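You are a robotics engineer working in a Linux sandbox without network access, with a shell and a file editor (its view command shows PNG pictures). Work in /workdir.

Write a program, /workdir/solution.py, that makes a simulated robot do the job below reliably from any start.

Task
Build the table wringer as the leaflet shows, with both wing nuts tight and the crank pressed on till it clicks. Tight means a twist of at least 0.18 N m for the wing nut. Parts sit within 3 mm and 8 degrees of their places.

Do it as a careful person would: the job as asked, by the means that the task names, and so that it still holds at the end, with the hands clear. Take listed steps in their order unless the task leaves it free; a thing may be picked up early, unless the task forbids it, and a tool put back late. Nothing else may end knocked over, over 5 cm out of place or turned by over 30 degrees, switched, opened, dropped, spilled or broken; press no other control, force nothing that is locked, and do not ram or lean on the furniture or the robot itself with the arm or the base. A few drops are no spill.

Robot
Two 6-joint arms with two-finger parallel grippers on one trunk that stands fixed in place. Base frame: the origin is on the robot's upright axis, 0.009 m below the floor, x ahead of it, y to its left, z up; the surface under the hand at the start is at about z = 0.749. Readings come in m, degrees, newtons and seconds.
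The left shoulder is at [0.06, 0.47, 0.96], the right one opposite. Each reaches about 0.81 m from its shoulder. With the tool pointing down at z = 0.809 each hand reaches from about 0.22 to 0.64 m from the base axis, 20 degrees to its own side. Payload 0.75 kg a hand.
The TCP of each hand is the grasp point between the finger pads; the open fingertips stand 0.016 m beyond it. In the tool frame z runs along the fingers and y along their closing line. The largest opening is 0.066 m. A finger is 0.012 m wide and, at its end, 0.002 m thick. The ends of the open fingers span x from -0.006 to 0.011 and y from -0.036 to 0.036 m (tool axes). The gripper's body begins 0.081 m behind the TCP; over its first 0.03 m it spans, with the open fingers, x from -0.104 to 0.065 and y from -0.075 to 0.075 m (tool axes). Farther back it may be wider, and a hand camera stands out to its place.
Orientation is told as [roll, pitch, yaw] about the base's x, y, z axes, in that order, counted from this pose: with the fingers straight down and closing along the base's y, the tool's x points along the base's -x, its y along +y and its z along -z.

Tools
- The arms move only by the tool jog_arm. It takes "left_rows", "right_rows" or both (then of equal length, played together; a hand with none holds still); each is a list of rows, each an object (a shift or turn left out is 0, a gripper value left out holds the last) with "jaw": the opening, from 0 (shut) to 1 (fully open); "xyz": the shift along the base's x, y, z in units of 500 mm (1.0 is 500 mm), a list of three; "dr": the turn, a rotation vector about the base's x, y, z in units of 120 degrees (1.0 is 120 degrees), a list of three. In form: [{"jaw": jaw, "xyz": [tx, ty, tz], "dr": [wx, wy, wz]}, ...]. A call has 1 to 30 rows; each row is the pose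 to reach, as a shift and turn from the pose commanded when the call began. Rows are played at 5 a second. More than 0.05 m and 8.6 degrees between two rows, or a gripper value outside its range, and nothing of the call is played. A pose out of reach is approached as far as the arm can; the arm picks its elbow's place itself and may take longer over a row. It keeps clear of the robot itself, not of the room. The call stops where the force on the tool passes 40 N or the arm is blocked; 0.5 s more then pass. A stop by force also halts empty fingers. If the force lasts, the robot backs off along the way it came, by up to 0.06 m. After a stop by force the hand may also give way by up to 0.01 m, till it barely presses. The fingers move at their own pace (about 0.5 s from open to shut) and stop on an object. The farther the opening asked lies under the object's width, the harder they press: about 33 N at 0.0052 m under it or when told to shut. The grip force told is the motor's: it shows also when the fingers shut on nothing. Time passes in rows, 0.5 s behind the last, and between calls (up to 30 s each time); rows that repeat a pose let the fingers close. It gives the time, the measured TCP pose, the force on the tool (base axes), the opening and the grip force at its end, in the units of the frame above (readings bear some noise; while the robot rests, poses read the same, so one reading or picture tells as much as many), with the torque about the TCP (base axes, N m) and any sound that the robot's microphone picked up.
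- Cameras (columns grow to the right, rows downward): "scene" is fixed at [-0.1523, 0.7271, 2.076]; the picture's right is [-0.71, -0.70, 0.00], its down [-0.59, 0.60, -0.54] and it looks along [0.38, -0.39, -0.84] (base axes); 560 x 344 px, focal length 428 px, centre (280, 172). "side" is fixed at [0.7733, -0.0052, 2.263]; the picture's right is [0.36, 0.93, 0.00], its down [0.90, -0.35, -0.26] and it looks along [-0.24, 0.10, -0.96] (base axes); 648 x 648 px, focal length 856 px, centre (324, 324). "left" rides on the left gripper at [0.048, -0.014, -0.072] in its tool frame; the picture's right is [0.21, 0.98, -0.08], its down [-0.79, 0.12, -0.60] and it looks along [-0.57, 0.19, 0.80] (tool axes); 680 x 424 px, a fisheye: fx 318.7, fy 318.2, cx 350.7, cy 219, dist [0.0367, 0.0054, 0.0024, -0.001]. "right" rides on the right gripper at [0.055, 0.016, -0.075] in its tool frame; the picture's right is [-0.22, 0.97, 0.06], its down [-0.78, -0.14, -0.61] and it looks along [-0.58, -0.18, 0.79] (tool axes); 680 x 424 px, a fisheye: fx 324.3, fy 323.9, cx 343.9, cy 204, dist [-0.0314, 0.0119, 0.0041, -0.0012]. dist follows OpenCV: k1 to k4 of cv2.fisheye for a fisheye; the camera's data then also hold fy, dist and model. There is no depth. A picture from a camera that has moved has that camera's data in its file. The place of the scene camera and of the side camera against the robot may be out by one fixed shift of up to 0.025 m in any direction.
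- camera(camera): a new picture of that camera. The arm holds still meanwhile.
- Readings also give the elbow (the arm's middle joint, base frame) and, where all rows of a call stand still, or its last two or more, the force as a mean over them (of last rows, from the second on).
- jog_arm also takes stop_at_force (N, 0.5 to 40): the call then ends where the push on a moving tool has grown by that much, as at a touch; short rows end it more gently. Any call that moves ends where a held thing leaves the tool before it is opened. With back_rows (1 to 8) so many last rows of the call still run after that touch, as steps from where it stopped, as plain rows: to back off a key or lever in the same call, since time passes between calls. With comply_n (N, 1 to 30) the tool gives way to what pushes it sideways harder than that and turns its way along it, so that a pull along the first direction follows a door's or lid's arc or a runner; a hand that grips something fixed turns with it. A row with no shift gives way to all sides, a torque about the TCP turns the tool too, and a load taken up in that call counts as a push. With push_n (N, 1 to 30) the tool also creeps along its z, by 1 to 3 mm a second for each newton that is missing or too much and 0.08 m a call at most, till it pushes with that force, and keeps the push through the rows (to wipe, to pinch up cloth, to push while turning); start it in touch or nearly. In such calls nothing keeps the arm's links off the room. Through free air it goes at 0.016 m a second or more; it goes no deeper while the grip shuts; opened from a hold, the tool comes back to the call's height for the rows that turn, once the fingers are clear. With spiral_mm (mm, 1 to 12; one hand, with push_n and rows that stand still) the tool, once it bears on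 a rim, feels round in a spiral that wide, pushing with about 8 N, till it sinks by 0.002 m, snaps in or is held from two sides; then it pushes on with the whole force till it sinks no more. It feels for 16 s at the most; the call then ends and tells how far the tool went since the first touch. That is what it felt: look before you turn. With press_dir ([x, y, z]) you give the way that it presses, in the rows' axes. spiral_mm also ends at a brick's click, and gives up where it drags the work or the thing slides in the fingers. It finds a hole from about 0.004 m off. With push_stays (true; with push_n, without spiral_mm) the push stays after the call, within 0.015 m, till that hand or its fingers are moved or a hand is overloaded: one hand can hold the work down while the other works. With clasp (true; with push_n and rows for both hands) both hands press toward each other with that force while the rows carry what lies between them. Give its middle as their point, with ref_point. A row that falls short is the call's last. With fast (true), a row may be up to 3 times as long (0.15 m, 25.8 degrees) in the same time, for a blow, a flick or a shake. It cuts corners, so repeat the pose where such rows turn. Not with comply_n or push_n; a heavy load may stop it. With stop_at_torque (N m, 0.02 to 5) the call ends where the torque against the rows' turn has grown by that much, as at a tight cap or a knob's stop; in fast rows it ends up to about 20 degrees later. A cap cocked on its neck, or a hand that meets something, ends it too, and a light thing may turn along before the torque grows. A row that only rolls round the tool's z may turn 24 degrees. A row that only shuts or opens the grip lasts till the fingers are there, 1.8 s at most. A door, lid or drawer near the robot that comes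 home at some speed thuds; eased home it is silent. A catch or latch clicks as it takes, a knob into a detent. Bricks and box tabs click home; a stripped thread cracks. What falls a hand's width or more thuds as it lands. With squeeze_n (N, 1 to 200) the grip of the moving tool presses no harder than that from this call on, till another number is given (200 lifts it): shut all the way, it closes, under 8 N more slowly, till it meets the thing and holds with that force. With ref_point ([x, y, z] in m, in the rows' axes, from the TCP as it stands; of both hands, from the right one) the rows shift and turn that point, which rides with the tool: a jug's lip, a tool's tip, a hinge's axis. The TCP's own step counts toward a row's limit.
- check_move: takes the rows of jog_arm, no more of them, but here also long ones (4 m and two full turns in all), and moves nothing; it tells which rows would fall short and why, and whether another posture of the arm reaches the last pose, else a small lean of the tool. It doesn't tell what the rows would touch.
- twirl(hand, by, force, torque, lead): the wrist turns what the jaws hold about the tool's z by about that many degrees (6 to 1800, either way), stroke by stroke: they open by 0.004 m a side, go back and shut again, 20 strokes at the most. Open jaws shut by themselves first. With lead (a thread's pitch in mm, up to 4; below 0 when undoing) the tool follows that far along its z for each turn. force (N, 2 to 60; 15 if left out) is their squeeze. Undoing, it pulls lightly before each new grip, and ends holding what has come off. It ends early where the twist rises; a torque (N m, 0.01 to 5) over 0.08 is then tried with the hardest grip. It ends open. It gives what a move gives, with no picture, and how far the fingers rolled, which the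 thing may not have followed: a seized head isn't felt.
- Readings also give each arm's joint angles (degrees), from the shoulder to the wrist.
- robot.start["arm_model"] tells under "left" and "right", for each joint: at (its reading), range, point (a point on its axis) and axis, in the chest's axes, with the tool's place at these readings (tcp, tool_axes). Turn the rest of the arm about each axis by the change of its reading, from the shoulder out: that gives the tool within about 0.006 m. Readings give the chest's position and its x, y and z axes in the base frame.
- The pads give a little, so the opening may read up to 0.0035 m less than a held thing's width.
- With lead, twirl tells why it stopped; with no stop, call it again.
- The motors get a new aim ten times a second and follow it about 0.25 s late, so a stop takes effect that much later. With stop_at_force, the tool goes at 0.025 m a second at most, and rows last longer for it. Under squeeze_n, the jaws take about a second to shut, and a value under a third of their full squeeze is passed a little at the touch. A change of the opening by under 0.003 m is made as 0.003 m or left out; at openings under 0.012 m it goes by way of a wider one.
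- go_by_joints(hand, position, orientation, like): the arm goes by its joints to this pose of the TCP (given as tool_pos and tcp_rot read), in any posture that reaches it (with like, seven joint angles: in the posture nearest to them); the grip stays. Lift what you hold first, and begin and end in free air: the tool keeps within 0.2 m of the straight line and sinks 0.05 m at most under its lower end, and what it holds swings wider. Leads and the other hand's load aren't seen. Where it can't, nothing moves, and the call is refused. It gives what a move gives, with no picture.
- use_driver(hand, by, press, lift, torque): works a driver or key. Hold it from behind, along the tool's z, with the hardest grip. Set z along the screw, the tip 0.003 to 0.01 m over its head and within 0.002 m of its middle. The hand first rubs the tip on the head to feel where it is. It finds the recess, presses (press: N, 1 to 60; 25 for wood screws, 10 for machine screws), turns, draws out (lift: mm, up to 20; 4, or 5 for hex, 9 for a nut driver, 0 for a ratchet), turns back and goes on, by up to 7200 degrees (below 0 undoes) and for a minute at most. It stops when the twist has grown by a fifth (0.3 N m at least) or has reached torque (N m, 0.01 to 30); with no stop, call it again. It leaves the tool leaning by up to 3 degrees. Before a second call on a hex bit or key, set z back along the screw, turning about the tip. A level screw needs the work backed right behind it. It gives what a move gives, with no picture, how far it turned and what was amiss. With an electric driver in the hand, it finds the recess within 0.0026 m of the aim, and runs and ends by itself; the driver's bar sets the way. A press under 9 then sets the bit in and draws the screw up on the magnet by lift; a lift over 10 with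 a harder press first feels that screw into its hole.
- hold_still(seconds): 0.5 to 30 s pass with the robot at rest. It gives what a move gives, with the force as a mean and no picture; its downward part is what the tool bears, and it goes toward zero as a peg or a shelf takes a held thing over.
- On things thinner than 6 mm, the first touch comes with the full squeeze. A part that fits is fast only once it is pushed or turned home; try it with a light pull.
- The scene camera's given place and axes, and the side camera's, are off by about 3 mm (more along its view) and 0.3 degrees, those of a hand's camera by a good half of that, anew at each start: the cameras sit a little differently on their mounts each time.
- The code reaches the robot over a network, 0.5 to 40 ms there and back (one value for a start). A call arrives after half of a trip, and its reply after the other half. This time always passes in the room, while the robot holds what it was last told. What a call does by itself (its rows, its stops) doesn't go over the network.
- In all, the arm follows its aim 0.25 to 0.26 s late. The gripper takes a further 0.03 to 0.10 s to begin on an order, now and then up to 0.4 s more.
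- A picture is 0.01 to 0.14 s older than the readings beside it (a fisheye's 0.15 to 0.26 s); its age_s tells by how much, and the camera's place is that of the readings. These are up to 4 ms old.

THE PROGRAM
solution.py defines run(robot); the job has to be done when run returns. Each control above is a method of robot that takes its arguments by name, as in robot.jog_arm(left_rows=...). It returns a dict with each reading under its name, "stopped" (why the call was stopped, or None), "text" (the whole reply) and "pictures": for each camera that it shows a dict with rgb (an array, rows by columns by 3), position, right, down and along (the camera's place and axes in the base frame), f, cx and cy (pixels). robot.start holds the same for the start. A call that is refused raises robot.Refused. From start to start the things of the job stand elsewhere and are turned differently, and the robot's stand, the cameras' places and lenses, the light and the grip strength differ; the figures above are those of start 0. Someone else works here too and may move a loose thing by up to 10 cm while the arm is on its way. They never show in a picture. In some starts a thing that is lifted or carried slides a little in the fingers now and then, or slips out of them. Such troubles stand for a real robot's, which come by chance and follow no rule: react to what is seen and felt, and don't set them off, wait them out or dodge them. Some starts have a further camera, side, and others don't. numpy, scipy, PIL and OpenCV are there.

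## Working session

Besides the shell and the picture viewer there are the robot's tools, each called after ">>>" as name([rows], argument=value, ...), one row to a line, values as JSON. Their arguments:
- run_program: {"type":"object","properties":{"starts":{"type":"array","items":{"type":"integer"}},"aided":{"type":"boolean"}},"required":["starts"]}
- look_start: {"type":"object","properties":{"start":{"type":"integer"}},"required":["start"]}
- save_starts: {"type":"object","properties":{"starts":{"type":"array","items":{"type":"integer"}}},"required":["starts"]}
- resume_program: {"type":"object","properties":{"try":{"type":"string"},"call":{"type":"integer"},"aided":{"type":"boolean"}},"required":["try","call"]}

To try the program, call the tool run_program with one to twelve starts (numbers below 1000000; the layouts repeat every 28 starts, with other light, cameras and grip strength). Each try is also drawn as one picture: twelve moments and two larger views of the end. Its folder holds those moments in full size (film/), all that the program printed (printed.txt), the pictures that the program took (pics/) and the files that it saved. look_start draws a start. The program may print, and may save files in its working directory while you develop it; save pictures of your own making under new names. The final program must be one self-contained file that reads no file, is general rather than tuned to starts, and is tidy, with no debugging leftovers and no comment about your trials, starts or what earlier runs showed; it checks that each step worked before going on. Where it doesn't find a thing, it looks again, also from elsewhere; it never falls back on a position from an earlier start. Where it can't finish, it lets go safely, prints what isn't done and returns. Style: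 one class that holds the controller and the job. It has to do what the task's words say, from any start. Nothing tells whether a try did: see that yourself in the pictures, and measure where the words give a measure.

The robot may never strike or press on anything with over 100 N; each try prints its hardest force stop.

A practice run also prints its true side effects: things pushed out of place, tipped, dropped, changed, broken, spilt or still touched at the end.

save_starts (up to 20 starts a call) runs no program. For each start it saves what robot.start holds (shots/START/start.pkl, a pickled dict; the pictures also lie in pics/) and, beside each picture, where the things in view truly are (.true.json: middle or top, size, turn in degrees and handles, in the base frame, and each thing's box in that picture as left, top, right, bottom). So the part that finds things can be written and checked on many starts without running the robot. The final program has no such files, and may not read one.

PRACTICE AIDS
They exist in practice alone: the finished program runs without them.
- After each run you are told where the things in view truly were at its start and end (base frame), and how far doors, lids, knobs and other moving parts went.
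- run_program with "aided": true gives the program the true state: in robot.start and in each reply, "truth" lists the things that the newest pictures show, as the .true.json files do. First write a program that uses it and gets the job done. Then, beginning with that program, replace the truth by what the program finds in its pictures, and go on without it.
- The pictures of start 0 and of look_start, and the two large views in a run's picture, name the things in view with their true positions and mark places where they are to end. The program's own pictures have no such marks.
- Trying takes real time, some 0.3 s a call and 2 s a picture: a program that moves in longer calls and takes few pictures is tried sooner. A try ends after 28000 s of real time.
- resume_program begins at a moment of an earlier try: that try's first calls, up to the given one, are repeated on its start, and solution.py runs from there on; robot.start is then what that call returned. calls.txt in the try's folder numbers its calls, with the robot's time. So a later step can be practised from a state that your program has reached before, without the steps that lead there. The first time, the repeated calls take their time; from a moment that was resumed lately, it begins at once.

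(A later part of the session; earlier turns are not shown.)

```bash
cd /workdir/src; cat h_look.py i_plan.py
```

```text
    # ------------------------------------------------------------ looking

    def snap(self, arm):
        """Takes a picture once the arm is at rest; the camera's place tells where it has got to."""
        time.sleep(0.25)
        picture = self.robot.camera(camera=arm.name)["pictures"][arm.name]
        lens, camera = camera_of(picture)
        arm.joints = postures(arm.name, camera @ inv(arm.mount))
        arm.tool = biased(arm.name, arm.bias, arm.joints)
        return Record(hand=arm.name, lens=lens, joints=arm.joints, rgb=picture["rgb"], width=arm.width)

    def develop(self, view):
        arm = self.arms[view.hand]
        view.mount, view.blurred = arm.lens_shift @ arm.mount, {}
        view.pose = biased(arm.name, arm.bias, view.joints) @ view.mount
        view.light = blur((view.rgb / np.float32(255)) ** 2.2, 0.7)
        view.odds = paint_odds(view.rgb, arm.tint)
        view.clear = clear_field(view.lens, view.rgb.shape[:2], view.mount, view.width)
        return view

    def look(self, arm):
        return self.develop(self.snap(arm))

    def tune_camera(self, arm, views):
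        """Learns a camera's colour cast, and its true place from the open fingers in its view."""
        arm.tint = table_tint([view.rgb for view in views])
        for view in views[:4]:
            self.develop(view)
            view.pose, view.clear = view.mount, np.ones_like(view.clear)
        prior = expect(shape(finger_solids(views[0].width / MM), 1.0), SAME, (2, 2, 2, 0.1, 0.1, 0.1))
        arm.lens_shift = shift(*-fit(views[:4], prior, (), hunt(views[0], prior)).pose[:3, 3])

    def survey(self):
        """Views of the whole table from high up."""
        views = []
        for arm in self.arms.values():
            taken = []
            for outlook in OUTLOOKS:
                self.go_aloft(arm, outlook)
                taken.append(self.snap(arm))
            self.go_aloft(arm, PARKED)
            if arm.tint is None:
                self.tune_camera(arm, taken)
            views += map(self.develop, taken)
        return views

    def inspect(self, spot, distance=0.2, ignoring=(), away_from=(), hands=HANDS):
        """A view of a spot from about a distance, from elsewhere than the given views."""
        ground, blocking, options = self.ground(), self.bodies(*ignoring), []
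        way, slope, roll, far = np.reshape(np.meshgrid(
            np.arange(0, 360, 30), (12, 32, 52), np.arange(0, 360, 45), (1, 1.35, 1.8)), (4, -1))
        cameras = shift(*spot) @ rz(way) @ ry(slope) @ shift(z=distance * far) @ DOWN @ rz(roll)
        eyes = cameras[:, :3, 3]
        hidden = sum(cast_all([(form, shift(*-spot - aside) @ pose) for form, pose in blocking],
                              unit(eyes - spot))[0] < 1 for aside in SPOT_CORNERS)
        again = sum(np.exp(-8 * norm(unit(eyes - spot) - unit(view.pose[:3, 3] - spot)) ** 2)
                    for view in away_from)
        for arm in (self.arms[hand] for hand in hands):
            tools = cameras @ rx(-12) @ inv(arm.mount)
            clear = headroom(ground, apply_each(tools, finger_points(OPEN)))[:, 3] > 0.015
            cost = (effort(arm, tools, OPEN, ground, 0) + 4 * far + 2 * hidden + 6 * again + np.abs(slope - 25) / 20
                    + np.where(clear, norm(solve(arm, tools) - arm.joints) / 60, np.inf))
            options.append((cost.min() + 2 * (arm is not self.busy), arm, tools[cost.argmin()]))
        cost, arm, tool = min(options, key=lambda option: option[0])
        if np.isinf(cost):
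            raise Setback("no camera can get to see it")
        self.travel(arm, tool, OPEN)
        return self.look(arm)

    def sight(self, view, kind, pose, anchor, reaches=(6, 3, 2)):
        """A list with the sighting of a thing on the table, if the view shows it well."""
        prior = expect(kind.form, pose, (25, 25, 25, 4, 4, 4), view.pose, view.pose[:3, 3])
        found = fit([view], prior, reaches=reaches)
        self.trace("sight", view, Record(kind=kind, pose=pose), found) if kind.name == "crank" else 0
        if found.score < 0.33 or found.count < 600 * kind.form.radius:
            return []
        seen = inv(view.pose) @ found.pose @ inv(lie_of(kind, pose))
        seen[:3, 3] /= self.scale
        play = np.diag(np.repeat([MM, np.radians(0.2)], 3) ** 2)
        if kind.name == "crank":   # it tells a place, but hardly a direction
            swing = np.hstack([np.cross(seen[:3, 3], np.eye(3)), np.eye(3)]) * np.radians(6)
            play += swing.T @ swing
        weights = np.linalg.inv(np.linalg.cholesky(np.linalg.inv(found.firmness) + play))
        return [Record(hand=view.hand, joints=view.joints, mount=view.mount, seen=seen, weights=weights,
                       name=kind.name, anchor=anchor, pose=found.pose, worth=found.score ** 3 * found.count)]

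    def recalibrate(self, views=()):
        start = [*self.arms["left"].bias, *self.arms["right"].bias, self.table / MM, self.scale * 100]
        x, self.frame.pose, self.residuals = adjust(self.sightings, start)
        self.arms["left"].bias, self.arms["right"].bias = x[:22].reshape(2, 11)
        self.table, self.scale = x[22] * MM, x[23] / 100
        for view in views:
            view.pose = biased(view.hand, self.arms[view.hand].bias, view.joints) @ view.mount

    def find_frame(self, views):
        self.frame = Record(kind=make_kinds(1.0)["frame"])
        spots = grid(0.015, self.table).reshape(-1, 3)
        rough = []
        for view in views:
            guess = sweep([view], self.frame.kind.form, np.eye(4), spots, range(0, 180, 10), 1)[0]
            if guess.score > 0.4:
                rough += self.sight(view, self.frame.kind, guess.pose, None, (25, 15, 10, 6, 3, 2))
        anchor = level(max(rough, key=lambda item: item.worth).pose, self.table)
        for item in rough:
            item.anchor = anchor
            if item.pose[:3, 0] @ anchor[:3, 0] < 0:
                item.seen, item.pose = item.seen @ rz(180), item.pose @ rz(180)
        self.sightings = [item for item in rough if norm(gap(item.pose, anchor) * [3, 3, 3, 1, 1, 1]) < 0.35]
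        self.recalibrate(views)
        for _ in range(2):
            self.frame.kind = make_kinds(self.scale)["frame"]
            self.sight_frame(views)

    def sight_frame(self, views):
        """Fits the frame to each view anew, and calibrates the arms on that."""
        kind, pose = self.frame.kind, self.frame.pose
        self.sightings = [item for item in self.sightings if item.name != "frame"]
        for view in views:
            prior = expect(kind.form, pose, (4, 4, 4, 1.2, 1.2, 0.8), view.pose, view.pose[:3, 3])
            self.sightings += self.sight(view, kind, stepped(prior, hunt(view, prior)), pose)
        self.recalibrate(views)

    def bodies(self, *without):
        return [(thing.kind.form, thing.pose) for thing in self.things
                if thing.pose is not None and not any(thing is other for other in without)]

    def named(self, name):
        return [thing for thing in self.things if thing.kind.name == name]

    def search_large(self, views, thing, lies=1):
        """The finds of a large thing in the views, the likeliest first."""
        kind, grey, others = self.kinds[thing.kind.name], self.named("grey roller")[0], self.bodies(thing)
        spots = grid(np.clip(kind.form.radius / 12, 0.005, 0.015), self.table)
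        spots, yaws, sizes = spots[within(spots, self.plot, 0)], np.arange(0, kind.period, 5), [kind]
        room = 0.012
        if kind.name in ("crank", "bar") and thing.last_seen is not None:
            room, views = -0.015, [Record(**vars(view)) for view in views]
            for view in views:   # it may lean on the frame, which has the same paint
                view.clear = bare_field(view, self.plot, self.table + DECK, others)
            if berth(thing.last_seen, corners_of(self.frame)) < 0.15:
                kind.wobble = (3, 7, 7)
        for other in self.things:
            if other is not thing and other.pose is not None and other.kind.name != "rest":
                spots = spots[berth(spots, corners_of(other)) > room]
        if kind.name == "cream roller":   # its long end is told apart later
            sizes = [Record(**{**vars(kind), "form": shape(roller_solids("cream", 156), self.scale, 4)})]
        if kind.name == "cream roller" and thing.last_seen is None:   # it shares the grey one's rest
            beside = [(x, side * y, 0) for x in (-8, 0, 8) for y in range(56, 113, 4) for side in SIDES]
            spots = apply(level(grey.pose, self.table), np.array(beside) * self.scale * MM)
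            yaws = heading(grey.pose[:3, 0]) + np.arange(-24, 25, 2)
        if kind.name == "leaflet":
            spots, yaws = spots[spots[:, 0] > self.plot[0, 3]], np.arange(-110, -69, 5)
            sizes = [make_kinds(scale)["leaflet"] for scale in (0.92, 0.98, 1.04)]
        finds = [found for size in sizes for lie in size.lies[:lies]
                 for found in find_large(views, size, lie, spots, yaws, others)]
        return sorted(finds, key=lambda found: -found.score)

    def below(self, point):
        """The spot under a point: on the table, or else on the frame's base or in its pan."""
        return np.append(point[:2], self.table + DECK * (berth(point, corners_of(self.frame)) < 0))

    def search_small(self, views, lies=1, height=0.0):
        """Looks closely at the busiest spots at a height until no small part is missing."""
        small = [thing for thing in self.things if thing.kind.small and not thing.placed]
        kinds, close = [kind for kind in self.kinds.values() if kind.small], []
        if all(thing.pose is not None for thing in small):
            return
        spots = busy_spots(views, grid(0.005, self.table + height), self.plot, self.bodies())
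        spots = spots[berth(spots, corners_of(self.frame)) < (0 if height else np.inf)]
        spots = spots[np.min([norm((spots - place)[:, :2]) for place in SHOULDER.values()], 0) < 0.76]
        spots = list(spots[:4 + 2 * sum(thing.pose is None for thing in small)])
        while spots and any(thing.pose is None for thing in small):
            spot = spots.pop(0)
            if any(berth(spot, corners_of(t)) < 0.006 for t in small if t.pose is not None):
                continue
            showing = [view for view in close if norm(view.pose[:3, 3] - spot) < 0.27
                       and unhidden(view, spot + 2.5 * SPOT_CORNERS, self.bodies(*small))[1].all()]
            close.append(showing[-1] if showing else self.inspect(spot))
            finds = identify(close[-1], kinds, lies, spot, self.bodies())[:1]
            if finds and 0.085 < finds[0].score < 0.17:
                close.append(self.inspect(spot, 0.15, away_from=close[-1:]))
                finds += identify(close[-1], kinds, lies, spot, self.bodies())[:1]
            for found in sorted(finds, key=lambda found: -found.score)[:1]:
                same = [thing for thing in small if thing.kind is found.kind]
                away = [0 if t.pose is None else norm(middle(t) - middle(found)) for t in same]
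                if np.mean([f.score for f in finds]) > 0.125 and min(away, default=1) < 0.13:
                    same[np.argmin(away)].pose = found.pose

    def tell_ends(self, thing, views, trust=0.0):
        """Settles which way round a long thing lies; tells whether that is as it was thought to."""
        kind, others = thing.kind, self.bodies(thing)
        views = best_views(views, kind.form, thing.pose, others, 6)
        shown = sum((marks_shown(view, kind, thing.pose, others) for view in views), np.zeros((2, 2)))
        for end in (*SIDES, *SIDES, None):
            lead = np.subtract(*shown[0] / (shown[1] + 5))
            if end is None or shown[1].min() > 20 and abs(lead) > 0.2:
                break
            views.append(self.inspect(apply(thing.pose, [end * 0.14, 0, kind.marks.centre[2]]),
                                      ignoring=[thing], away_from=views[-2:]))
            shown += marks_shown(views[-1], kind, thing.pose, others)
        self.trace("ends %.2f" % lead, None, thing, np.zeros(6))
        thing.pose = thing.pose @ rz(180 * (lead < -trust))
        return lead >= -trust

    def map_table(self):
        """Finds the frame, calibrates the arms on it, and finds the table and all else on it."""
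        views = self.survey()
        self.find_frame(views)
        self.kinds = make_kinds(self.scale)
        self.capped_frame = shape(frame_solids() + bar_solids(POST_TOP), self.scale, 4)
        self.things = [self.frame] + [Record(kind=kind, pose=None, end=1, placed=False, seated=False, grudges=0, failures=0, last_seen=None)
                                      for kind in list(self.kinds.values())[1:] for _ in range(kind.count)]
        self.plot = find_table(views, self.frame.pose[:3, 3], self.table)
        for arm in self.arms.values():
            arm.tint = tint_within([view for view in views if view.hand == arm.name], self.plot)
        views = [self.develop(view) for view in views]
        for name, least in (("leaflet", -1), ("bar", 0.65), ("grey roller", 0.65), ("cream roller", 0.4),
                            ("pan", 0.65), ("crank", 0.65)):
            thing = self.named(name)[0]
            for found in self.search_large(views, thing)[:1]:
                if found.score > least:
                    thing.kind, thing.pose = (found if name == "leaflet" else thing).kind, found.pose
                else:
                    self.confirm_large(views, thing)
            if thing.pose is None and "roller" in name:
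                raise Setback(f"the {name} is nowhere to be seen")
            if name == "cream roller":
                grey = level(self.named("grey roller")[0].pose, self.table)
                aside = np.copysign(36 * self.scale * MM, (inv(grey) @ thing.pose)[1, 3])
                self.named("rest")[0].pose = grey @ shift(y=aside)
        for drum in find_clutter(views, grid(0.01, self.table), self.plot, self.bodies()):
            if all(berth(middle(drum), apply(pose, form.corners)) > 0.04 for form, pose in self.bodies()):
                self.things.append(drum)
        self.study_crank(views)
        for lies in (1, 2):
            self.search_small(views, lies)
        for thing in self.things:
            if thing.pose is not None and thing.kind.marks:
                self.tell_ends(thing, views)
        return True

    def study_crank(self, survey):
        """Calibrates the right arm, which may be far from the frame, by looking round the crank."""
        crank, views = self.named("crank")[0], []
        if crank.pose is None:
            return
        kind, others, lie = crank.kind, self.bodies(crank), lie_of(crank.kind, crank.pose)
        anchor, spots = level(crank.pose @ inv(lie), self.table), grid(0.005, self.table)
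        spots, yaws = spots[norm(spots - anchor[:3, 3]) < 0.05], heading(anchor[:3, 0]) + np.arange(-9, 10, 3)
        with suppress(Setback):
            for _ in range(7):
                views.append(self.inspect(middle(crank), 0.2, [crank], views, ["right"]))
                finds = find_large(views[-1:], kind, lie, spots, yaws, others)
                for found in sorted(finds, key=lambda found: -found.score)[:1]:
                    self.sightings[:0] = self.sight(views[-1], kind, found.pose, anchor)
        self.recalibrate(survey)
        self.sight_frame(survey)
        for found in find_large([*map(self.develop, views[-2:])] or survey, kind, lie, spots, yaws, others)[:1]:
            crank.pose = found.pose

    def confirm_large(self, views, thing):
        """Looks more closely at the places where the views may show a large thing."""
        for guess in self.search_large(views, thing, 2)[:4]:
            view = self.inspect(middle(guess), 0.2 + thing.kind.form.radius / 2)
            for found in self.search_large([view], thing, 2)[:1]:
                if found.score > 0.6:
                    slid = track_along(view, found.kind, found.pose, self.bodies(thing))
                    thing.pose = (slid if "roller" in thing.kind.name else found).pose
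                    return [view]
        return []

    def search_again(self, thing):
        """Looks for a lost part in its seat, round its last place, and then all over the table."""
        views, places = [], [thing.last_seen] * 2 * (thing.last_seen is not None)
        outside = berth(places[0], corners_of(self.frame)) if places else np.inf
        if outside < 0 and not self.swept and thing.kind.name != "wing nut":
            thing.pose = self.frame.pose @ seat_of(thing.kind.name, thing.end, self.scale)
            with suppress(Setback):
                self.seat_error(thing)
                thing.placed = True
                return
            thing.pose = None
        if outside < 0.1:
            places += [apply(self.frame.pose, [0.07 * x, 0.015 * y, DECK]) for x in SIDES for y in SIDES]
        for place in (*places, None):
            views = self.survey() if place is None else [self.inspect(place, 0.3, away_from=views)]
            if thing.kind.small:
                for height in (0, DECK) if outside < 0.1 else (0,):
                    self.search_small(views, 4, height)
            else:
                views += self.confirm_large(views, thing)
            if thing.pose is not None:
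                if thing.kind.marks:
                    self.tell_ends(thing, views)
                return
        raise Setback("it is nowhere to be seen")

    def lose(self, thing):
        thing.last_seen, thing.pose = self.below(middle(thing)), None
        thing.grudges, thing.placed = 0, False

    def see_lying(self, view, thing):
        """Updates where a part lies from a view close over it; tells how well it shows."""
        kind, others = thing.kind, self.bodies(thing)
        if kind.small:
            finds = [track(view, lying(kind, thing.pose, 4, 7), others, 600)]
            spot = self.below(middle(thing))
            for guess in identify(view, [kind], 4 if finds[0].score < 0.22 else 1, spot, others)[:1]:
                if norm(gap(nearest_twin(kind, guess.pose, finds[0].pose), finds[0].pose)) > 0.004:
                    finds.append(fit([view], lying(kind, guess.pose, 2, 4), others, reaches=(3, 2)))
            found = max(finds, key=lambda f: merit(f) * (6 + max(f.pose[2, :3] @ thing.pose[2, :3], 0)))
        else:
            found = track_along(view, kind, thing.pose, others)
        self.trace("lying", view, thing, found)
        if found.score < 0.14 * kind.clarity or found.weakest < 0.08 * kind.clarity:
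            self.lose(thing)
            raise Setback("it is not where it was")
        thing.pose = nearest_twin(kind, found.pose, thing.pose)
        return found.score

    def see_frame(self, view, millimetres=3, degrees=1):
        """Where the frame is for the arm that took a view, with that arm's small errors."""
        bar = [thing for thing in self.named("bar") if thing.seated]
        form = self.capped_frame if bar else self.frame.kind.form
        prior = expect(form, self.frame.pose, (millimetres, millimetres, 2, 0.5, 0.5, degrees))
        found = track(view, prior, self.bodies(self.frame, *bar), 300 if millimetres < 4 else 1500)
        self.trace("frame", view, self.frame, found)
        strayed = norm(gap(found.pose, self.frame.pose) * [1, 1, 0, 0, 0, 0.1]) > 0.008
        if found.score < 0.15 and found.count > 40 or strayed and millimetres < 4 and view.hand == "left":
            self.frame_astray = True
            raise Setback("the frame is not where it was")
        return found.pose

    def find_frame_again(self):
        """Looks for the frame from farther off; the parts that are in it have moved along."""
        frame, views, spots = self.frame, [], grid(0.01, self.table)
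        wringer = [frame, *(thing for thing in self.things if thing.kind.name in STAGES and thing.placed)]
        spots = spots[norm(spots - frame.pose[:3, 3]) < 0.16]
        for _ in range(3):
            views.append(self.inspect(middle(frame), 0.3, wringer, views, ["left"]))
            finds = find_large(views[-1:], frame.kind, SAME, spots, heading(frame.pose[:3, 0]) + np.arange(-60, 61, 5),
                               self.bodies(*wringer))
            finds = [track(views[-1], lying(frame.kind, guess.pose, 6, 2), self.bodies(*wringer))
                     for guess in (frame, *finds)]
            found = max(finds, key=lambda found: found.score)
            self.trace("again", views[-1], frame, found)
            if found.score > 0.22:
                motion, self.frame_astray = level(found.pose, self.table) @ inv(frame.pose), False
                for thing in wringer:
                    thing.pose = motion @ thing.pose
                return
        raise Setback("the frame is nowhere to be seen")

    def see_load(self, arm, view):
        """Updates how a part sits in the fingers, where it may have slid."""
        thing, tips = arm.load, arm.tool @ TIP
        slack = np.array([2.5, 0.5, 2.5, 4 if thing.kind.name in ("pan", "crank") else 1.2,
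                          6 if thing.kind.small else 3, 1.5])
        slips = (-0.009, 0, 0.009)
        if thing.kind.name in ("pan", "bar") and abs(arm.hold[0, 0]) > 0.7:   # its ends hardly show
            slack[0], slips = 0.3, (0,)
        finds = [track(view, expect(thing.kind.form, arm.tool @ shift(x) @ arm.hold, slack * more, tips, tips[:3, 3]),
                       self.bodies(thing), 800)
                 for x, more in ((0, 1), *((x, (1.3, 1, 2, 1, 1.5, 1)) for x in slips))]
        found = max(finds, key=lambda found: merit(found) * (1 + 0.25 * (found is finds[0])))
        self.trace("load", view, thing, found)
        if found.score < 0.13 * thing.kind.clarity:
            raise Setback("it has slipped in the fingers")
        thing.pose, arm.hold = found.pose, inv(arm.tool) @ found.pose

    # ------------------------------------------------------------ planning

    def ground(self, *without, extra=()):
        return relief([*self.bodies(*without), *extra], self.table)

    def surroundings(self, *also):
        """The relief without the wringer."""
        return self.ground(self.frame, *(thing for thing in self.things if thing.kind.name in STAGES),
                           extra=[(thing.kind.form, thing.pose) for thing in also])

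    def seatings(self, thing, frame_pose):
        """The poses in which a part may sit, and the efforts by arm, grip and pose."""
        name = thing.kind.name
        lined_up, _, let_go = np.array(STAGES[name]) * self.scale * MM
        seats = seat_of(name, thing.end, self.scale) @ turns_at_seat(name)
        ground = self.ground(thing, self.frame, extra=[(self.frame.kind.form, frame_pose)])
        efforts = grip_efforts(self.arms.values(), thing.kind, frame_pose @ short_of(name, seats, let_go),
                               ground, 0.01 + (name != "crank") * (lined_up - let_go))
        efforts[:, [not grip.seats for grip in thing.kind.grips]] = np.inf
        if name == "crank":
            before = grip_efforts(self.arms.values(), thing.kind, frame_pose @ shift(lined_up) @ seats, ground, 0.015)
            efforts = np.maximum(efforts, before) + swing_cost(seats)[:, None]
        return (seats[:, None] @ thing.kind.twins).reshape(-1, 4, 4), efforts.reshape(*efforts.shape[:2], -1)

    def next_leg(self, thing):
        """Plans a part's way to its seat, or out of the way of the frame if that is to move."""
        arms, ground, clearing = list(self.arms.values()), self.ground(thing), len(self.swept) > 0
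        goal = self.swept[-1] if clearing else self.frame.pose
        final = self.seatings(thing, goal)[1].min(-1)
        if np.isinf(final.min()) and not clearing:
            raise Setback("no hand can reach its seat")
        thing.pose = shift(z=max(0, self.table - corners_of(thing)[:, 2].min())) @ thing.pose
        tipped = thing.pose[2, :3] @ thing.kind.lies[0][2, :3] < 0.7
        try:
            return relay(arms, thing, self.stops_for(thing, 4 if tipped else 1),
                         np.minimum(final, 20) if clearing else final, ground,
                         self.ground(thing, extra=[(self.frame.kind.form, goal)]), clearing)
        except Setback:
            if thing.kind.name == "bar" and grip_efforts(arms, thing.kind, thing.pose, ground).min() > 30:
                return bar_slide(arms, thing, ground, self.plot)
            if not thing.kind.small and thing.kind.name != "crank":
                raise
        try:
            return odd_pinch(arms, thing, ground)
        except Setback:
            self.lose(thing)
            raise

    def stops_for(self, thing, lies):
        ahead = self.ground(thing, extra=[(self.frame.kind.form, pose) for pose in self.swept[::-2]])
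        return free_stops(thing.kind, ahead, self.plot, lies)

    def next_pulls(self):
        loose = [thing for thing in self.things if thing.kind.name in STAGES]
        rollers = [thing for thing in loose if "roller" in thing.kind.name]
        fixed = self.ground(self.frame, *(thing for thing in loose if "roller" not in thing.kind.name))
        return plan_tow(self.arms["left"], self.frame, self.kinds, self.scale, fixed,
                        self.ground(self.frame), self.plot, np.array([middle(t) for t in rollers]))

    def in_the_way(self):
        """The loose parts that the frame would meet or shut in, in the order to move them."""
        outer = self.frame.kind.form.corners[:8]
        rims, found = apply_each(np.array([self.frame.pose, *self.swept]), outer), []
        for thing in self.things:
            if thing.pose is None or thing.kind.name not in STAGES or "roller" in thing.kind.name:
                continue
            points = apply(thing.pose, sketch(thing.kind.form))
            gaps = [berth(points, rim).min() for rim in rims]
            if min(gaps) < min(0.01, gaps[0] - 0.003) or gaps[-1] < min(0.03, gaps[0] - 0.003):
                found.append(thing)
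            elif gaps[-1] < min(0.2, gaps[0]) or not thing.kind.small:
                later = self.ground(thing, self.frame, extra=[(self.frame.kind.form, self.swept[-1])])
                if grip_efforts(self.arms.values(), thing.kind, thing.pose, later).min() > 7:
                    found.append(thing)
        return sorted(found, key=lambda thing: (not thing.kind.small, -thing.kind.form.radius))
```

```bash
cd /workdir/src; cat j_handle.py
```

```text
    # ------------------------------------------------------------ handling

    def set_jaws(self, arm, opening, squeeze=200):
        rows = [{"jaw": float(np.clip(opening / OPEN, 0, 1))}] * (2 if squeeze == 200 else 5)
        self.note(self.robot.jog_arm(**{arm.name + "_rows": rows}, squeeze_n=squeeze))
        if self.reply["stopped"]:
            self.lose_step(arm)

    def withdraw(self, arm, back=0.0, up=0.0):
        """Draws the tool back and up, as far as the arm reaches."""
        away = way_off(arm, arm.tool, self.ground(arm.load))
        goal = raised(arm, solve(arm, shift(*away * back) @ arm.tool), up or 1e-6)
        self.follow(arm, paced(arm.name, np.linspace(arm.aim, goal, 9), 0.02))

    def grasp(self, leg, thing):
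        arm, grip, planned = leg.arm, leg.twin @ leg.grip.pose, thing.pose
        wide = min(leg.grip.opening + 0.02, OPEN) if thing.kind.small else OPEN
        away = way_off(arm, thing.pose @ grip, self.ground(thing))
        self.travel(arm, shift(*away * 0.07) @ thing.pose @ grip, wide)
        shown = self.see_lying(self.look(arm), thing)
        if norm(gap(thing.pose @ grip, planned @ grip) / [0.02, 0.02, 0.02, 0.3, 0.3, 0.3]) > 1:
            raise Setback("it has moved")
        self.line(arm, shift(*away * 0.032) @ thing.pose @ grip, pace=0.02, opening=leg.grip.opening)
        view = self.look(arm)
        found = track(view, lying(thing.kind, thing.pose, 2, 2), self.bodies(thing), 600)
        self.trace("lying", view, thing, found)
        if found.score < min(0.14 * thing.kind.clarity, shown / 2) or found.weakest < 0.05:
            raise Setback("it has just moved")
        thing.pose = found.pose
        self.settle(arm, shift(*away * 0.032) @ thing.pose @ grip, 3, 1)
        if self.line(arm, thing.pose @ grip, pace=0.015, free=False):
            raise Setback("the fingers ran into something")
        error = gap(thing.pose @ grip, arm.tool)[:3]
        if norm(error * [1, 1, 0.7]) > 1.3 * MM:
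            self.line(arm, shift(*np.clip(0.8 * error, -2 * MM, 2 * MM)) @ thing.pose @ grip, free=False)
        self.trace("grasp", None, thing, gap(arm.tool, thing.pose @ grip))
        self.set_jaws(arm, 0, 20 if thing.kind.name == "buffer" else 200)
        arm.load, arm.grip, arm.taken_at = thing, leg.grip, arm.tool
        aside = (inv(arm.tool) @ thing.pose @ grip)[:3, 3] * [1, 0, 1]
        arm.hold = shift(*aside) @ inv(leg.grip.pose)

    def lift(self, arm):
        """Raises the load; one that is too heavy there is drawn towards the shoulder until it rises."""
        start, thing = arm.tool, arm.load
        if payload(arm.joints) < 1.2 * thing.kind.weight:
            inward = unit((SHOULDER[arm.name] - start[:3, 3])[:2])
            for way in (0, 0.012, 0.025, 0.04, 0.06):
                for farther in (0.008, 0):   # going back a little frees it from what it rubs on
                    self.line(arm, shift(*(way + farther) * inward, 0.045) @ start, pace=0.012, free=False)
                self.trace("lift %.1f/%.1f" % (payload(arm.joints), thing.kind.weight), None, thing, gap(arm.tool, start))
                if gap(arm.tool, start)[2] > 0.028:
                    return
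            self.line(arm, shift(*way * inward) @ start, pace=0.012, free=False)
            thing.pose = shift(*gap(arm.tool, start)[:2]) @ thing.pose
            self.release(arm)
            raise Setback("it is too heavy at that reach")
        self.withdraw(arm, up=0.045)

    def check_load(self, arm):
        """Makes sure that the part is still held, and gives the view that shows how."""
        self.trace("width", None, arm.load, [arm.width - arm.grip.width, 0, 0, 0, 0, 0])
        if not -0.008 < arm.width - arm.grip.width < 0.005:
            raise Setback("it is not held as it should be")
        view = self.look(arm)
        self.see_load(arm, view)
        return view

    def release(self, arm):
        self.set_jaws(arm, max(arm.grip.opening, arm.width + 0.008))
        arm.load = None
        self.withdraw(arm, back=0.04)

    def put_down(self, arm, pose, settled, checked=True):
        self.travel(arm, shift(z=0.025) @ pose @ inv(arm.hold))
        if checked:
            self.check_load(arm)
        self.settle(arm, shift(z=0.012) @ pose @ inv(arm.hold), 2, 1)
        self.line(arm, shift(z=-0.002) @ pose @ inv(arm.hold), pace=0.008, free=False)
        if gap(arm.tool @ arm.hold, pose)[2] > 0.002:
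            self.line(arm, shift(z=-0.005) @ pose @ inv(arm.hold), free=False)
        self.trace("down", None, arm.load, gap(arm.tool @ arm.hold, pose))
        way = gap(settled, pose)[:2]
        if norm(way) > 0.05:   # where it is too heavy to carry, it is slid
            self.line(arm, shift(*way, 0.002) @ pose @ inv(arm.hold), pace=0.012, free=False)
            self.push(arm, shift(*gap(arm.tool @ arm.hold, pose)[:2], -0.002) @ pose @ inv(arm.hold), np.zeros(3))
            settled = shift(*gap(arm.tool @ arm.hold, settled)[:2]) @ settled
            self.trace("slid", None, arm.load, gap(arm.tool @ arm.hold, shift(*way) @ pose))
        arm.load.pose, arm.load.grudges = settled, 0
        self.release(arm)

    def set_aside(self, arm):
        """Puts the load down at a handy place, however it is held."""
        thing = arm.load
        stops, ground = self.stops_for(thing, 4), self.ground(thing)
        poses = stops.poses[:, None] @ thing.kind.twins
        places = poses[..., :2, 3]
        retaking = np.minimum(grip_efforts(self.arms.values(), thing.kind, stops.poses, ground).min((0, 1, 3)), 30)
        costs = (effort(arm, shift(z=0.003) @ poses @ inv(arm.hold), arm.width + 0.01, ground)
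                 + (stops.costs + retaking[stops.settles])[:, None]
                 + 5 * norm(places - arm.tool[:2, 3]) + 30 * np.maximum(norm(places - SHOULDER[arm.name][:2]) - 0.48, 0)
                 + 4 * (1 - poses[..., 2, :3] @ (arm.tool @ arm.hold)[2, :3]))
        if np.isinf(costs.min(initial=np.inf)):
            raise Setback("there is no room to put it down")
        i, j = np.unravel_index(costs.argmin(), costs.shape)
        self.put_down(arm, poses[i, j], stops.poses[stops.settles[i]], False)

    def let_down(self, arm):
        """Lowers the load onto what lies below it, clear of the frame if it can, and lets go."""
        thing = arm.load
        if berth(arm.tool[:3, 3], corners_of(self.frame)) < 0.05 < berth(arm.taken_at[:3, 3], corners_of(self.frame)):
            with suppress(Setback):
                self.travel(arm, shift(z=0.06) @ arm.taken_at)
        thing.pose = arm.tool @ arm.hold
        room = headroom(self.ground(thing), apply(thing.pose, sketch(thing.kind.form)))[0]
        with suppress(Setback):
            self.line(arm, shift(z=-max(room, MM)) @ arm.tool, pace=0.008, free=False)
        self.write_off(arm)
        self.release(arm)

    def recover(self):
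        """Frees the working hand after a setback: a part that is still held is put down."""
        arm = self.busy
        for rid_of in (self.back_out, self.set_aside, self.set_aside, self.let_down) if arm else ():
            with suppress(Setback, self.robot.Refused):
                if arm.load and self.note(self.robot.hold_still(seconds=0.5)) and arm.width < 1.2 * MM:
                    self.write_off(arm)
                if not arm.load:
                    self.set_jaws(arm, arm.width + 0.008)
                    return self.withdraw(arm, back=0.04)
                rid_of(arm)
                if not arm.load:
                    return

    def way_left(self, arm):
        """How far the load is from its seat, if it is in line with it; else infinity."""
        name = arm.load.kind.name
        offset = gap(inv(self.frame.pose) @ arm.tool @ arm.hold, seat_of(name, arm.load.end, self.scale))[:3]
        along, *across = np.roll(offset, int(name != "crank"))
        return along if norm(np.array(across)) < 0.02 and along > -0.03 else np.inf

    def back_out(self, arm):
        """Draws a load that is partly in its place straight out; a nut is left on its stud."""
        thing, left = arm.load, self.way_left(arm)
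        lined_up, entry, _ = np.array(STAGES[thing.kind.name]) * self.scale * MM
        if thing.kind.name == "wing nut" and left < entry - 0.003:
            self.write_off(arm)
            self.release(arm)
        elif left < lined_up:
            way_out = self.frame.pose @ short_of(thing.kind.name, inv(self.frame.pose), lined_up - left + 0.005)
            self.line(arm, way_out @ arm.tool, pace=0.01, free=False)

    def write_off(self, arm):
        """The load has left the fingers; over its seat, it may have dropped into place."""
        thing, left = arm.load, self.way_left(arm)
        name, thing.pose, arm.load = thing.kind.name, arm.tool @ arm.hold, None
        if left < STAGES[name][0] * self.scale * MM + 0.02:
            left = {"wing nut": THREAD, "crank": left}.get(name, 0)
            thing.pose = self.frame.pose @ short_of(name, seat_of(name, thing.end, self.scale), left)
            thing.placed = True
        else:
            self.lose(thing)

    def line_up(self, arm, place):
        """Brings the load to a place given in the frame's axes; gives the frame's pose as seen."""
        kind = arm.load.kind
        weights = (0.35, 1.5, 1.5) if kind.name == "crank" else (1, 1, 0.35)
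        for last in (False, False, True):
            base = self.see_frame(self.check_load(arm))
            error = misfit(kind.name, inv(base) @ arm.tool @ arm.hold, place)
            self.trace("lineup", None, arm.load, error)
            if last or norm(error * [*weights, 0.04, 0.04, kind.form.radius + 0.02]) < 2.5 * MM:
                return base
            self.settle(arm, base @ place @ inv(arm.hold), 0.7 if kind.name == "crank" else 1.5, 2)

    def lower(self, arm, base, seat, *heights, pace=0.006):
        """Lowers the load to some heights over its seat; tells by how much it is then off."""
        if self.line(arm, *base @ shift(z=np.array(heights)) @ seat @ inv(arm.hold), pace=pace, free=False):
            raise Setback("it jams")
        error = gap(inv(base) @ arm.tool @ arm.hold, shift(z=heights[-1]) @ seat)
        self.trace("lower %.0f" % (heights[-1] * 1e3), None, arm.load, error)
        return error[:3]

    def insert(self, arm, seat):
        """Lowers the load into the frame, trying in ever wider rings if it lands on top."""
        name = arm.load.kind.name
        lined_up, entry, let_go = np.array(STAGES[name]) * self.scale * MM
        stretch = (1.5, 0.8) if name == "bar" else 1
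        self.travel(arm, self.frame.pose @ shift(z=lined_up + 0.012) @ seat @ inv(arm.hold))
        for radius, count in ((0, 0), (1.4, 5), (2.6, 9), (3.8, 11)):
            base = self.line_up(arm, shift(z=lined_up) @ seat)
            for aside in (0, 0), *ring(radius, count)[::5 if "roller" in name else 1] * stretch:
                off = self.lower(arm, base, shift(*aside) @ seat, entry + 0.003, max(entry - 0.009, let_go))
                if off[2] < 0.005 and self.lower(arm, base, seat, let_go - 0.001, pace=0.012)[2] < 0.006:
                    return self.leave_at(arm, self.frame.pose @ seat)
            self.line(arm, base @ shift(z=lined_up) @ seat @ inv(arm.hold), pace=0.015)
        raise Setback("it does not go in")

    def slip_pan_in(self, arm, seat):
        """Dips a corner of the pan into its pocket, slides it against the rim and levels the pan."""
        side = np.sign((seat @ inv(arm.hold))[1, 3])
        self.travel(arm, self.frame.pose @ shift(z=0.03) @ seat @ inv(arm.hold))
        base = self.line_up(arm, shift(z=0.018) @ seat)
        for x, y, z, tip, turn, along, aside in PAN_PATH:
            if tip > 1 and gap(inv(base) @ arm.tool @ arm.hold, seat)[0] > -4 * MM:
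                continue   # it is tipped farther only where it has caught on the rim
            pose = base @ shift(x * MM, side * y * MM, z * MM) @ rz(turn) @ rx(-4 * side * tip) @ ry(1.7 * tip) @ seat
            self.push(arm, pose @ inv(arm.hold), base[:3, :2] @ [along, side * aside], 4)
            self.trace("panpath", None, arm.load, gap(inv(base) @ arm.tool @ arm.hold, seat))
        self.leave_at(arm, self.frame.pose @ seat)

    def leave_at(self, arm, pose):
        arm.load.pose, arm.load.placed = pose, True
        self.release(arm)

    def seat_error(self, thing):
        """How far a part is seen to lie from its seat, in the frame's axes."""
        kind, base, others = thing.kind, self.frame.pose, self.bodies(thing)
        seat, misses = seat_of(kind.name, thing.end, self.scale), MISSES.get(kind.name, [SAME])
        ends = 0 if kind.small or kind.name == "crank" else 0.1
        slack = SEAT_SLACK.get(kind.name, (2.5 if kind.small else 4, 1.5, 2.5, 1.5, 1.5, 1.5))
        least = (0.13 if thing.seated or thing.failures > 1 else 0.2) * kind.clarity
        views, telling, finds = [], [], []

        def about(pose):
            return expect(kind.form, pose, slack, base, pose[:3, 3])

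        for end in 3 * SIDES:
            spot = apply(base @ seat, [end * ends, 0, kind.form.centre[2]])
            view = self.inspect(spot, 0.14 if kind.small else 0.17, [thing], views, ["left"])
            view.pose = base @ inv(self.see_frame(view)) @ view.pose
            views.append(view)
            found = max((track(view, about(pose), others, 300 + 900 // len(misses))
                         for pose in thing.pose @ misses), key=merit)
            self.trace("seated", view, thing, found)
            if found.score < least or found.count < 30 or found.weakest < 0.1 * kind.clarity:
                continue
            telling, finds = [*telling, view], [*finds, found]
            found = max((fit(telling, about(found.pose), others) for found in finds), key=merit)
            pose = nearest_twin(kind, found.pose, base @ seat)
            if "roller" in kind.name:   # each view tells by itself how far along it lies
                along = np.average([(found.pose - pose)[:3, 3] @ base[:3, 0] for found in finds],
                                   weights=[found.weakest ** 2 for found in finds])
                pose = shift(*along * base[:3, 0]) @ pose
            error = misfit(kind.name, inv(base) @ pose, seat)
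            self.trace("SEAT", None, thing, error)
            doubtful = thing.seated or not sits(kind, error)
            if len(finds) >= (2 if ends else 1) * (2 if doubtful else 1):
                break
        else:
            if len(finds) < 2:
                if not thing.seated:
                    self.lose(thing)
                raise Setback("it is not seen at its seat")
        thing.pose = pose
        return error

    def slide_roller(self, roller, by):
        """Lifts a roller a little and moves it along its axis."""
        seats, efforts = self.seatings(roller, self.frame.pose)
        a, g, t = np.unravel_index(efforts.argmin(), efforts.shape)
        leg = Record(arm=self.arms[HANDS[a]], grip=roller.kind.grips[g], twin=roller.kind.twins[t])
        self.grasp(leg, roller)
        arm, start = leg.arm, leg.arm.tool
        along = shift(*self.frame.pose[:3, 0] * by)
        self.line(arm, shift(z=0.008) @ start, shift(z=0.008) @ along @ start, pace=0.006)
        self.settle(arm, shift(z=0.004) @ along @ start, 1, 3)
        self.line(arm, shift(z=-0.002) @ along @ start, pace=0.006, free=False)
        roller.pose = along @ roller.pose
        self.release(arm)

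    def advance(self, thing, leg):
        """Carries a part over one leg of its way."""
        self.trace("leg", None, thing, leg)
        arm = leg.arm
        thing.grudges = thing.grudges + np.array([[[1.5 * (arm is other and leg.grip is grip)] for grip in thing.kind.grips]
                                                  for other in self.arms.values()])
        self.grasp(leg, thing)
        if not leg.lifts:
            self.line(arm, leg.stop @ inv(arm.hold), pace=0.012, free=False)
            thing.pose = level(arm.tool @ arm.hold, self.table)
            return self.release(arm)
        self.lift(arm)
        if leg.grip.width is None:
            if arm.width < 1.2 * MM:
                raise Setback("the fingers missed it")
            return self.set_aside(arm)
        self.check_load(arm)
        if leg.stop is not None:
            return self.put_down(arm, leg.stop, leg.settled)
        seats, efforts = self.seatings(thing, self.frame.pose)
        ways_in = {"pan": self.slip_pan_in, "wing nut": self.start_nut, "crank": self.slip_crank_on}
        ways_in.get(thing.kind.name, self.insert)(arm, seats[efforts[leg.choice].argmin()])

    def pull_frame(self, pull):
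        """Takes the frame by a post and slides it along, as far as the fingers keep their hold."""
        arm, frame = self.arms["left"], self.frame
        grips = rz(90 - 90 * pull.end) @ np.array([grip.pose for grip in frame.kind.grips])
        opening, poses = frame.kind.grips[0].opening, np.array([frame.pose, *pull.poses[3::3]])
        costs = (effort(arm, poses[:, None] @ grips, opening, self.ground(frame), 0).max(0)
                 + np.minimum(effort(arm, frame.pose @ grips, OPEN, self.ground(), 0.06), 20))
        grip = grips[costs.argmin()]
        self.travel(arm, frame.pose @ grip @ shift(z=-0.1), opening + 0.01)
        seen = self.see_frame(self.look(arm), 5, 2)
        self.line(arm, seen @ grip @ shift(z=-0.08), pace=0.02)
        if self.line(arm, seen @ grip, pace=0.025):
            raise Setback("the fingers ran into something")
        self.settle(arm, seen @ grip, 2, 1)
        self.set_jaws(arm, 0)
        frame.pose = level(seen, self.table)
        try:
            self.tow(arm, pull.poses[-1])
        finally:
            self.push(arm, arm.tool, np.zeros(3), 4)
            self.set_jaws(arm, opening + 0.015)
            self.withdraw(arm, back=0.1)
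        frame.pose = level(self.see_frame(self.look(arm), 8, 3), self.table)

    def tow(self, arm, end_pose):
        """Draws the held post ever harder towards its goal, swaying it where it is hard to move."""
        frame, grip = self.frame, inv(self.frame.pose) @ arm.tool
        post = (grip @ TIP)[:3, 3]
        start, goal = apply(frame.pose, post)[:2], apply(end_pose, post)[:2]
        way = unit(goal - start)
        force, sway, stops = 7 * way, 0.0, 0
        for step in range(12 + int(norm(goal - start) / 0.005)):
            here = apply(frame.pose, post)[:2]
            left, walked = (goal - here) @ way, norm((post - (grip @ TIP)[:3, 3]) * [1, 1, 0.7])
            if left < 0.005 or stops > 5 or walked > 0.007 or arm.width < 0.01:
                return
            target = goal - way * max(left - 0.025, 0)
            tool = towed(frame.pose, post, here[None] + 0.008 * way, self.scale, 1)[0, 0] @ grip
            tool[:2, 3] += target - (tool @ TIP)[:2, 3]
            levers, outward = levers_of(arm.name, solve(arm, tool)), unit(here - SHOULDER[arm.name][:2])
            lift = np.clip(payload(arm.joints) - 0.7, 0, 9.5 * self.scale ** 3)
            stopped = bool(self.push(arm, tool, [*(force + SIDES[step % 2] * sway * outward), lift]))
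            frame.pose = towed(frame.pose, post, (arm.tool @ TIP)[None, :2, 3], self.scale, 1)[0, 0]
            if step % 3 == 2:
                seen = self.see_frame(self.look(arm), 4, 4)
                frame.pose, post = level(seen, self.table), (inv(seen) @ arm.tool @ TIP)[:3, 3]
            lag = np.append(target - (arm.tool @ TIP)[:2, 3], 0)
            more = 0.7 * np.linalg.solve(levers.T / STIFFNESS @ levers, lag)[:2]
            self.trace("pull %.0f F%s sw%.0f l%.0f w%.0f walk%s" % (left * 1e3, force, sway, lift, arm.width * 1e3, 1e3 * (post - (grip @ TIP)[:3, 3])), None, frame, gap(arm.tool, tool))
            force += more * min(1, 6 / norm(more))
            force *= min(1, 26 / norm(force)) * (1 - 0.25 * stopped)
            labouring = abs(arm.aim[0] - arm.joints[0]) > 4.5 and lag[:2] @ way > 0.6 * min(left, 0.025)
            sway, stops = np.clip(sway + (5 if labouring and not stopped else -4), 0, 26), stops + stopped

    def study_frame(self):
        """Looks at the frame from all round, to calibrate the left arm where it will work."""
        views, anchor = [], self.frame.pose.copy()
        for end in 3 * SIDES:
            spot = apply(anchor, np.array([end * CHEEK, 0, 130]) * self.scale * MM)
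            views.append(self.inspect(spot, 0.2, [self.frame], views[-2::-2], ["left"]))
            self.sightings += self.sight(views[-1], self.frame.kind, self.see_frame(views[-1], 5, 2), anchor)
        self.recalibrate()
        return True
```

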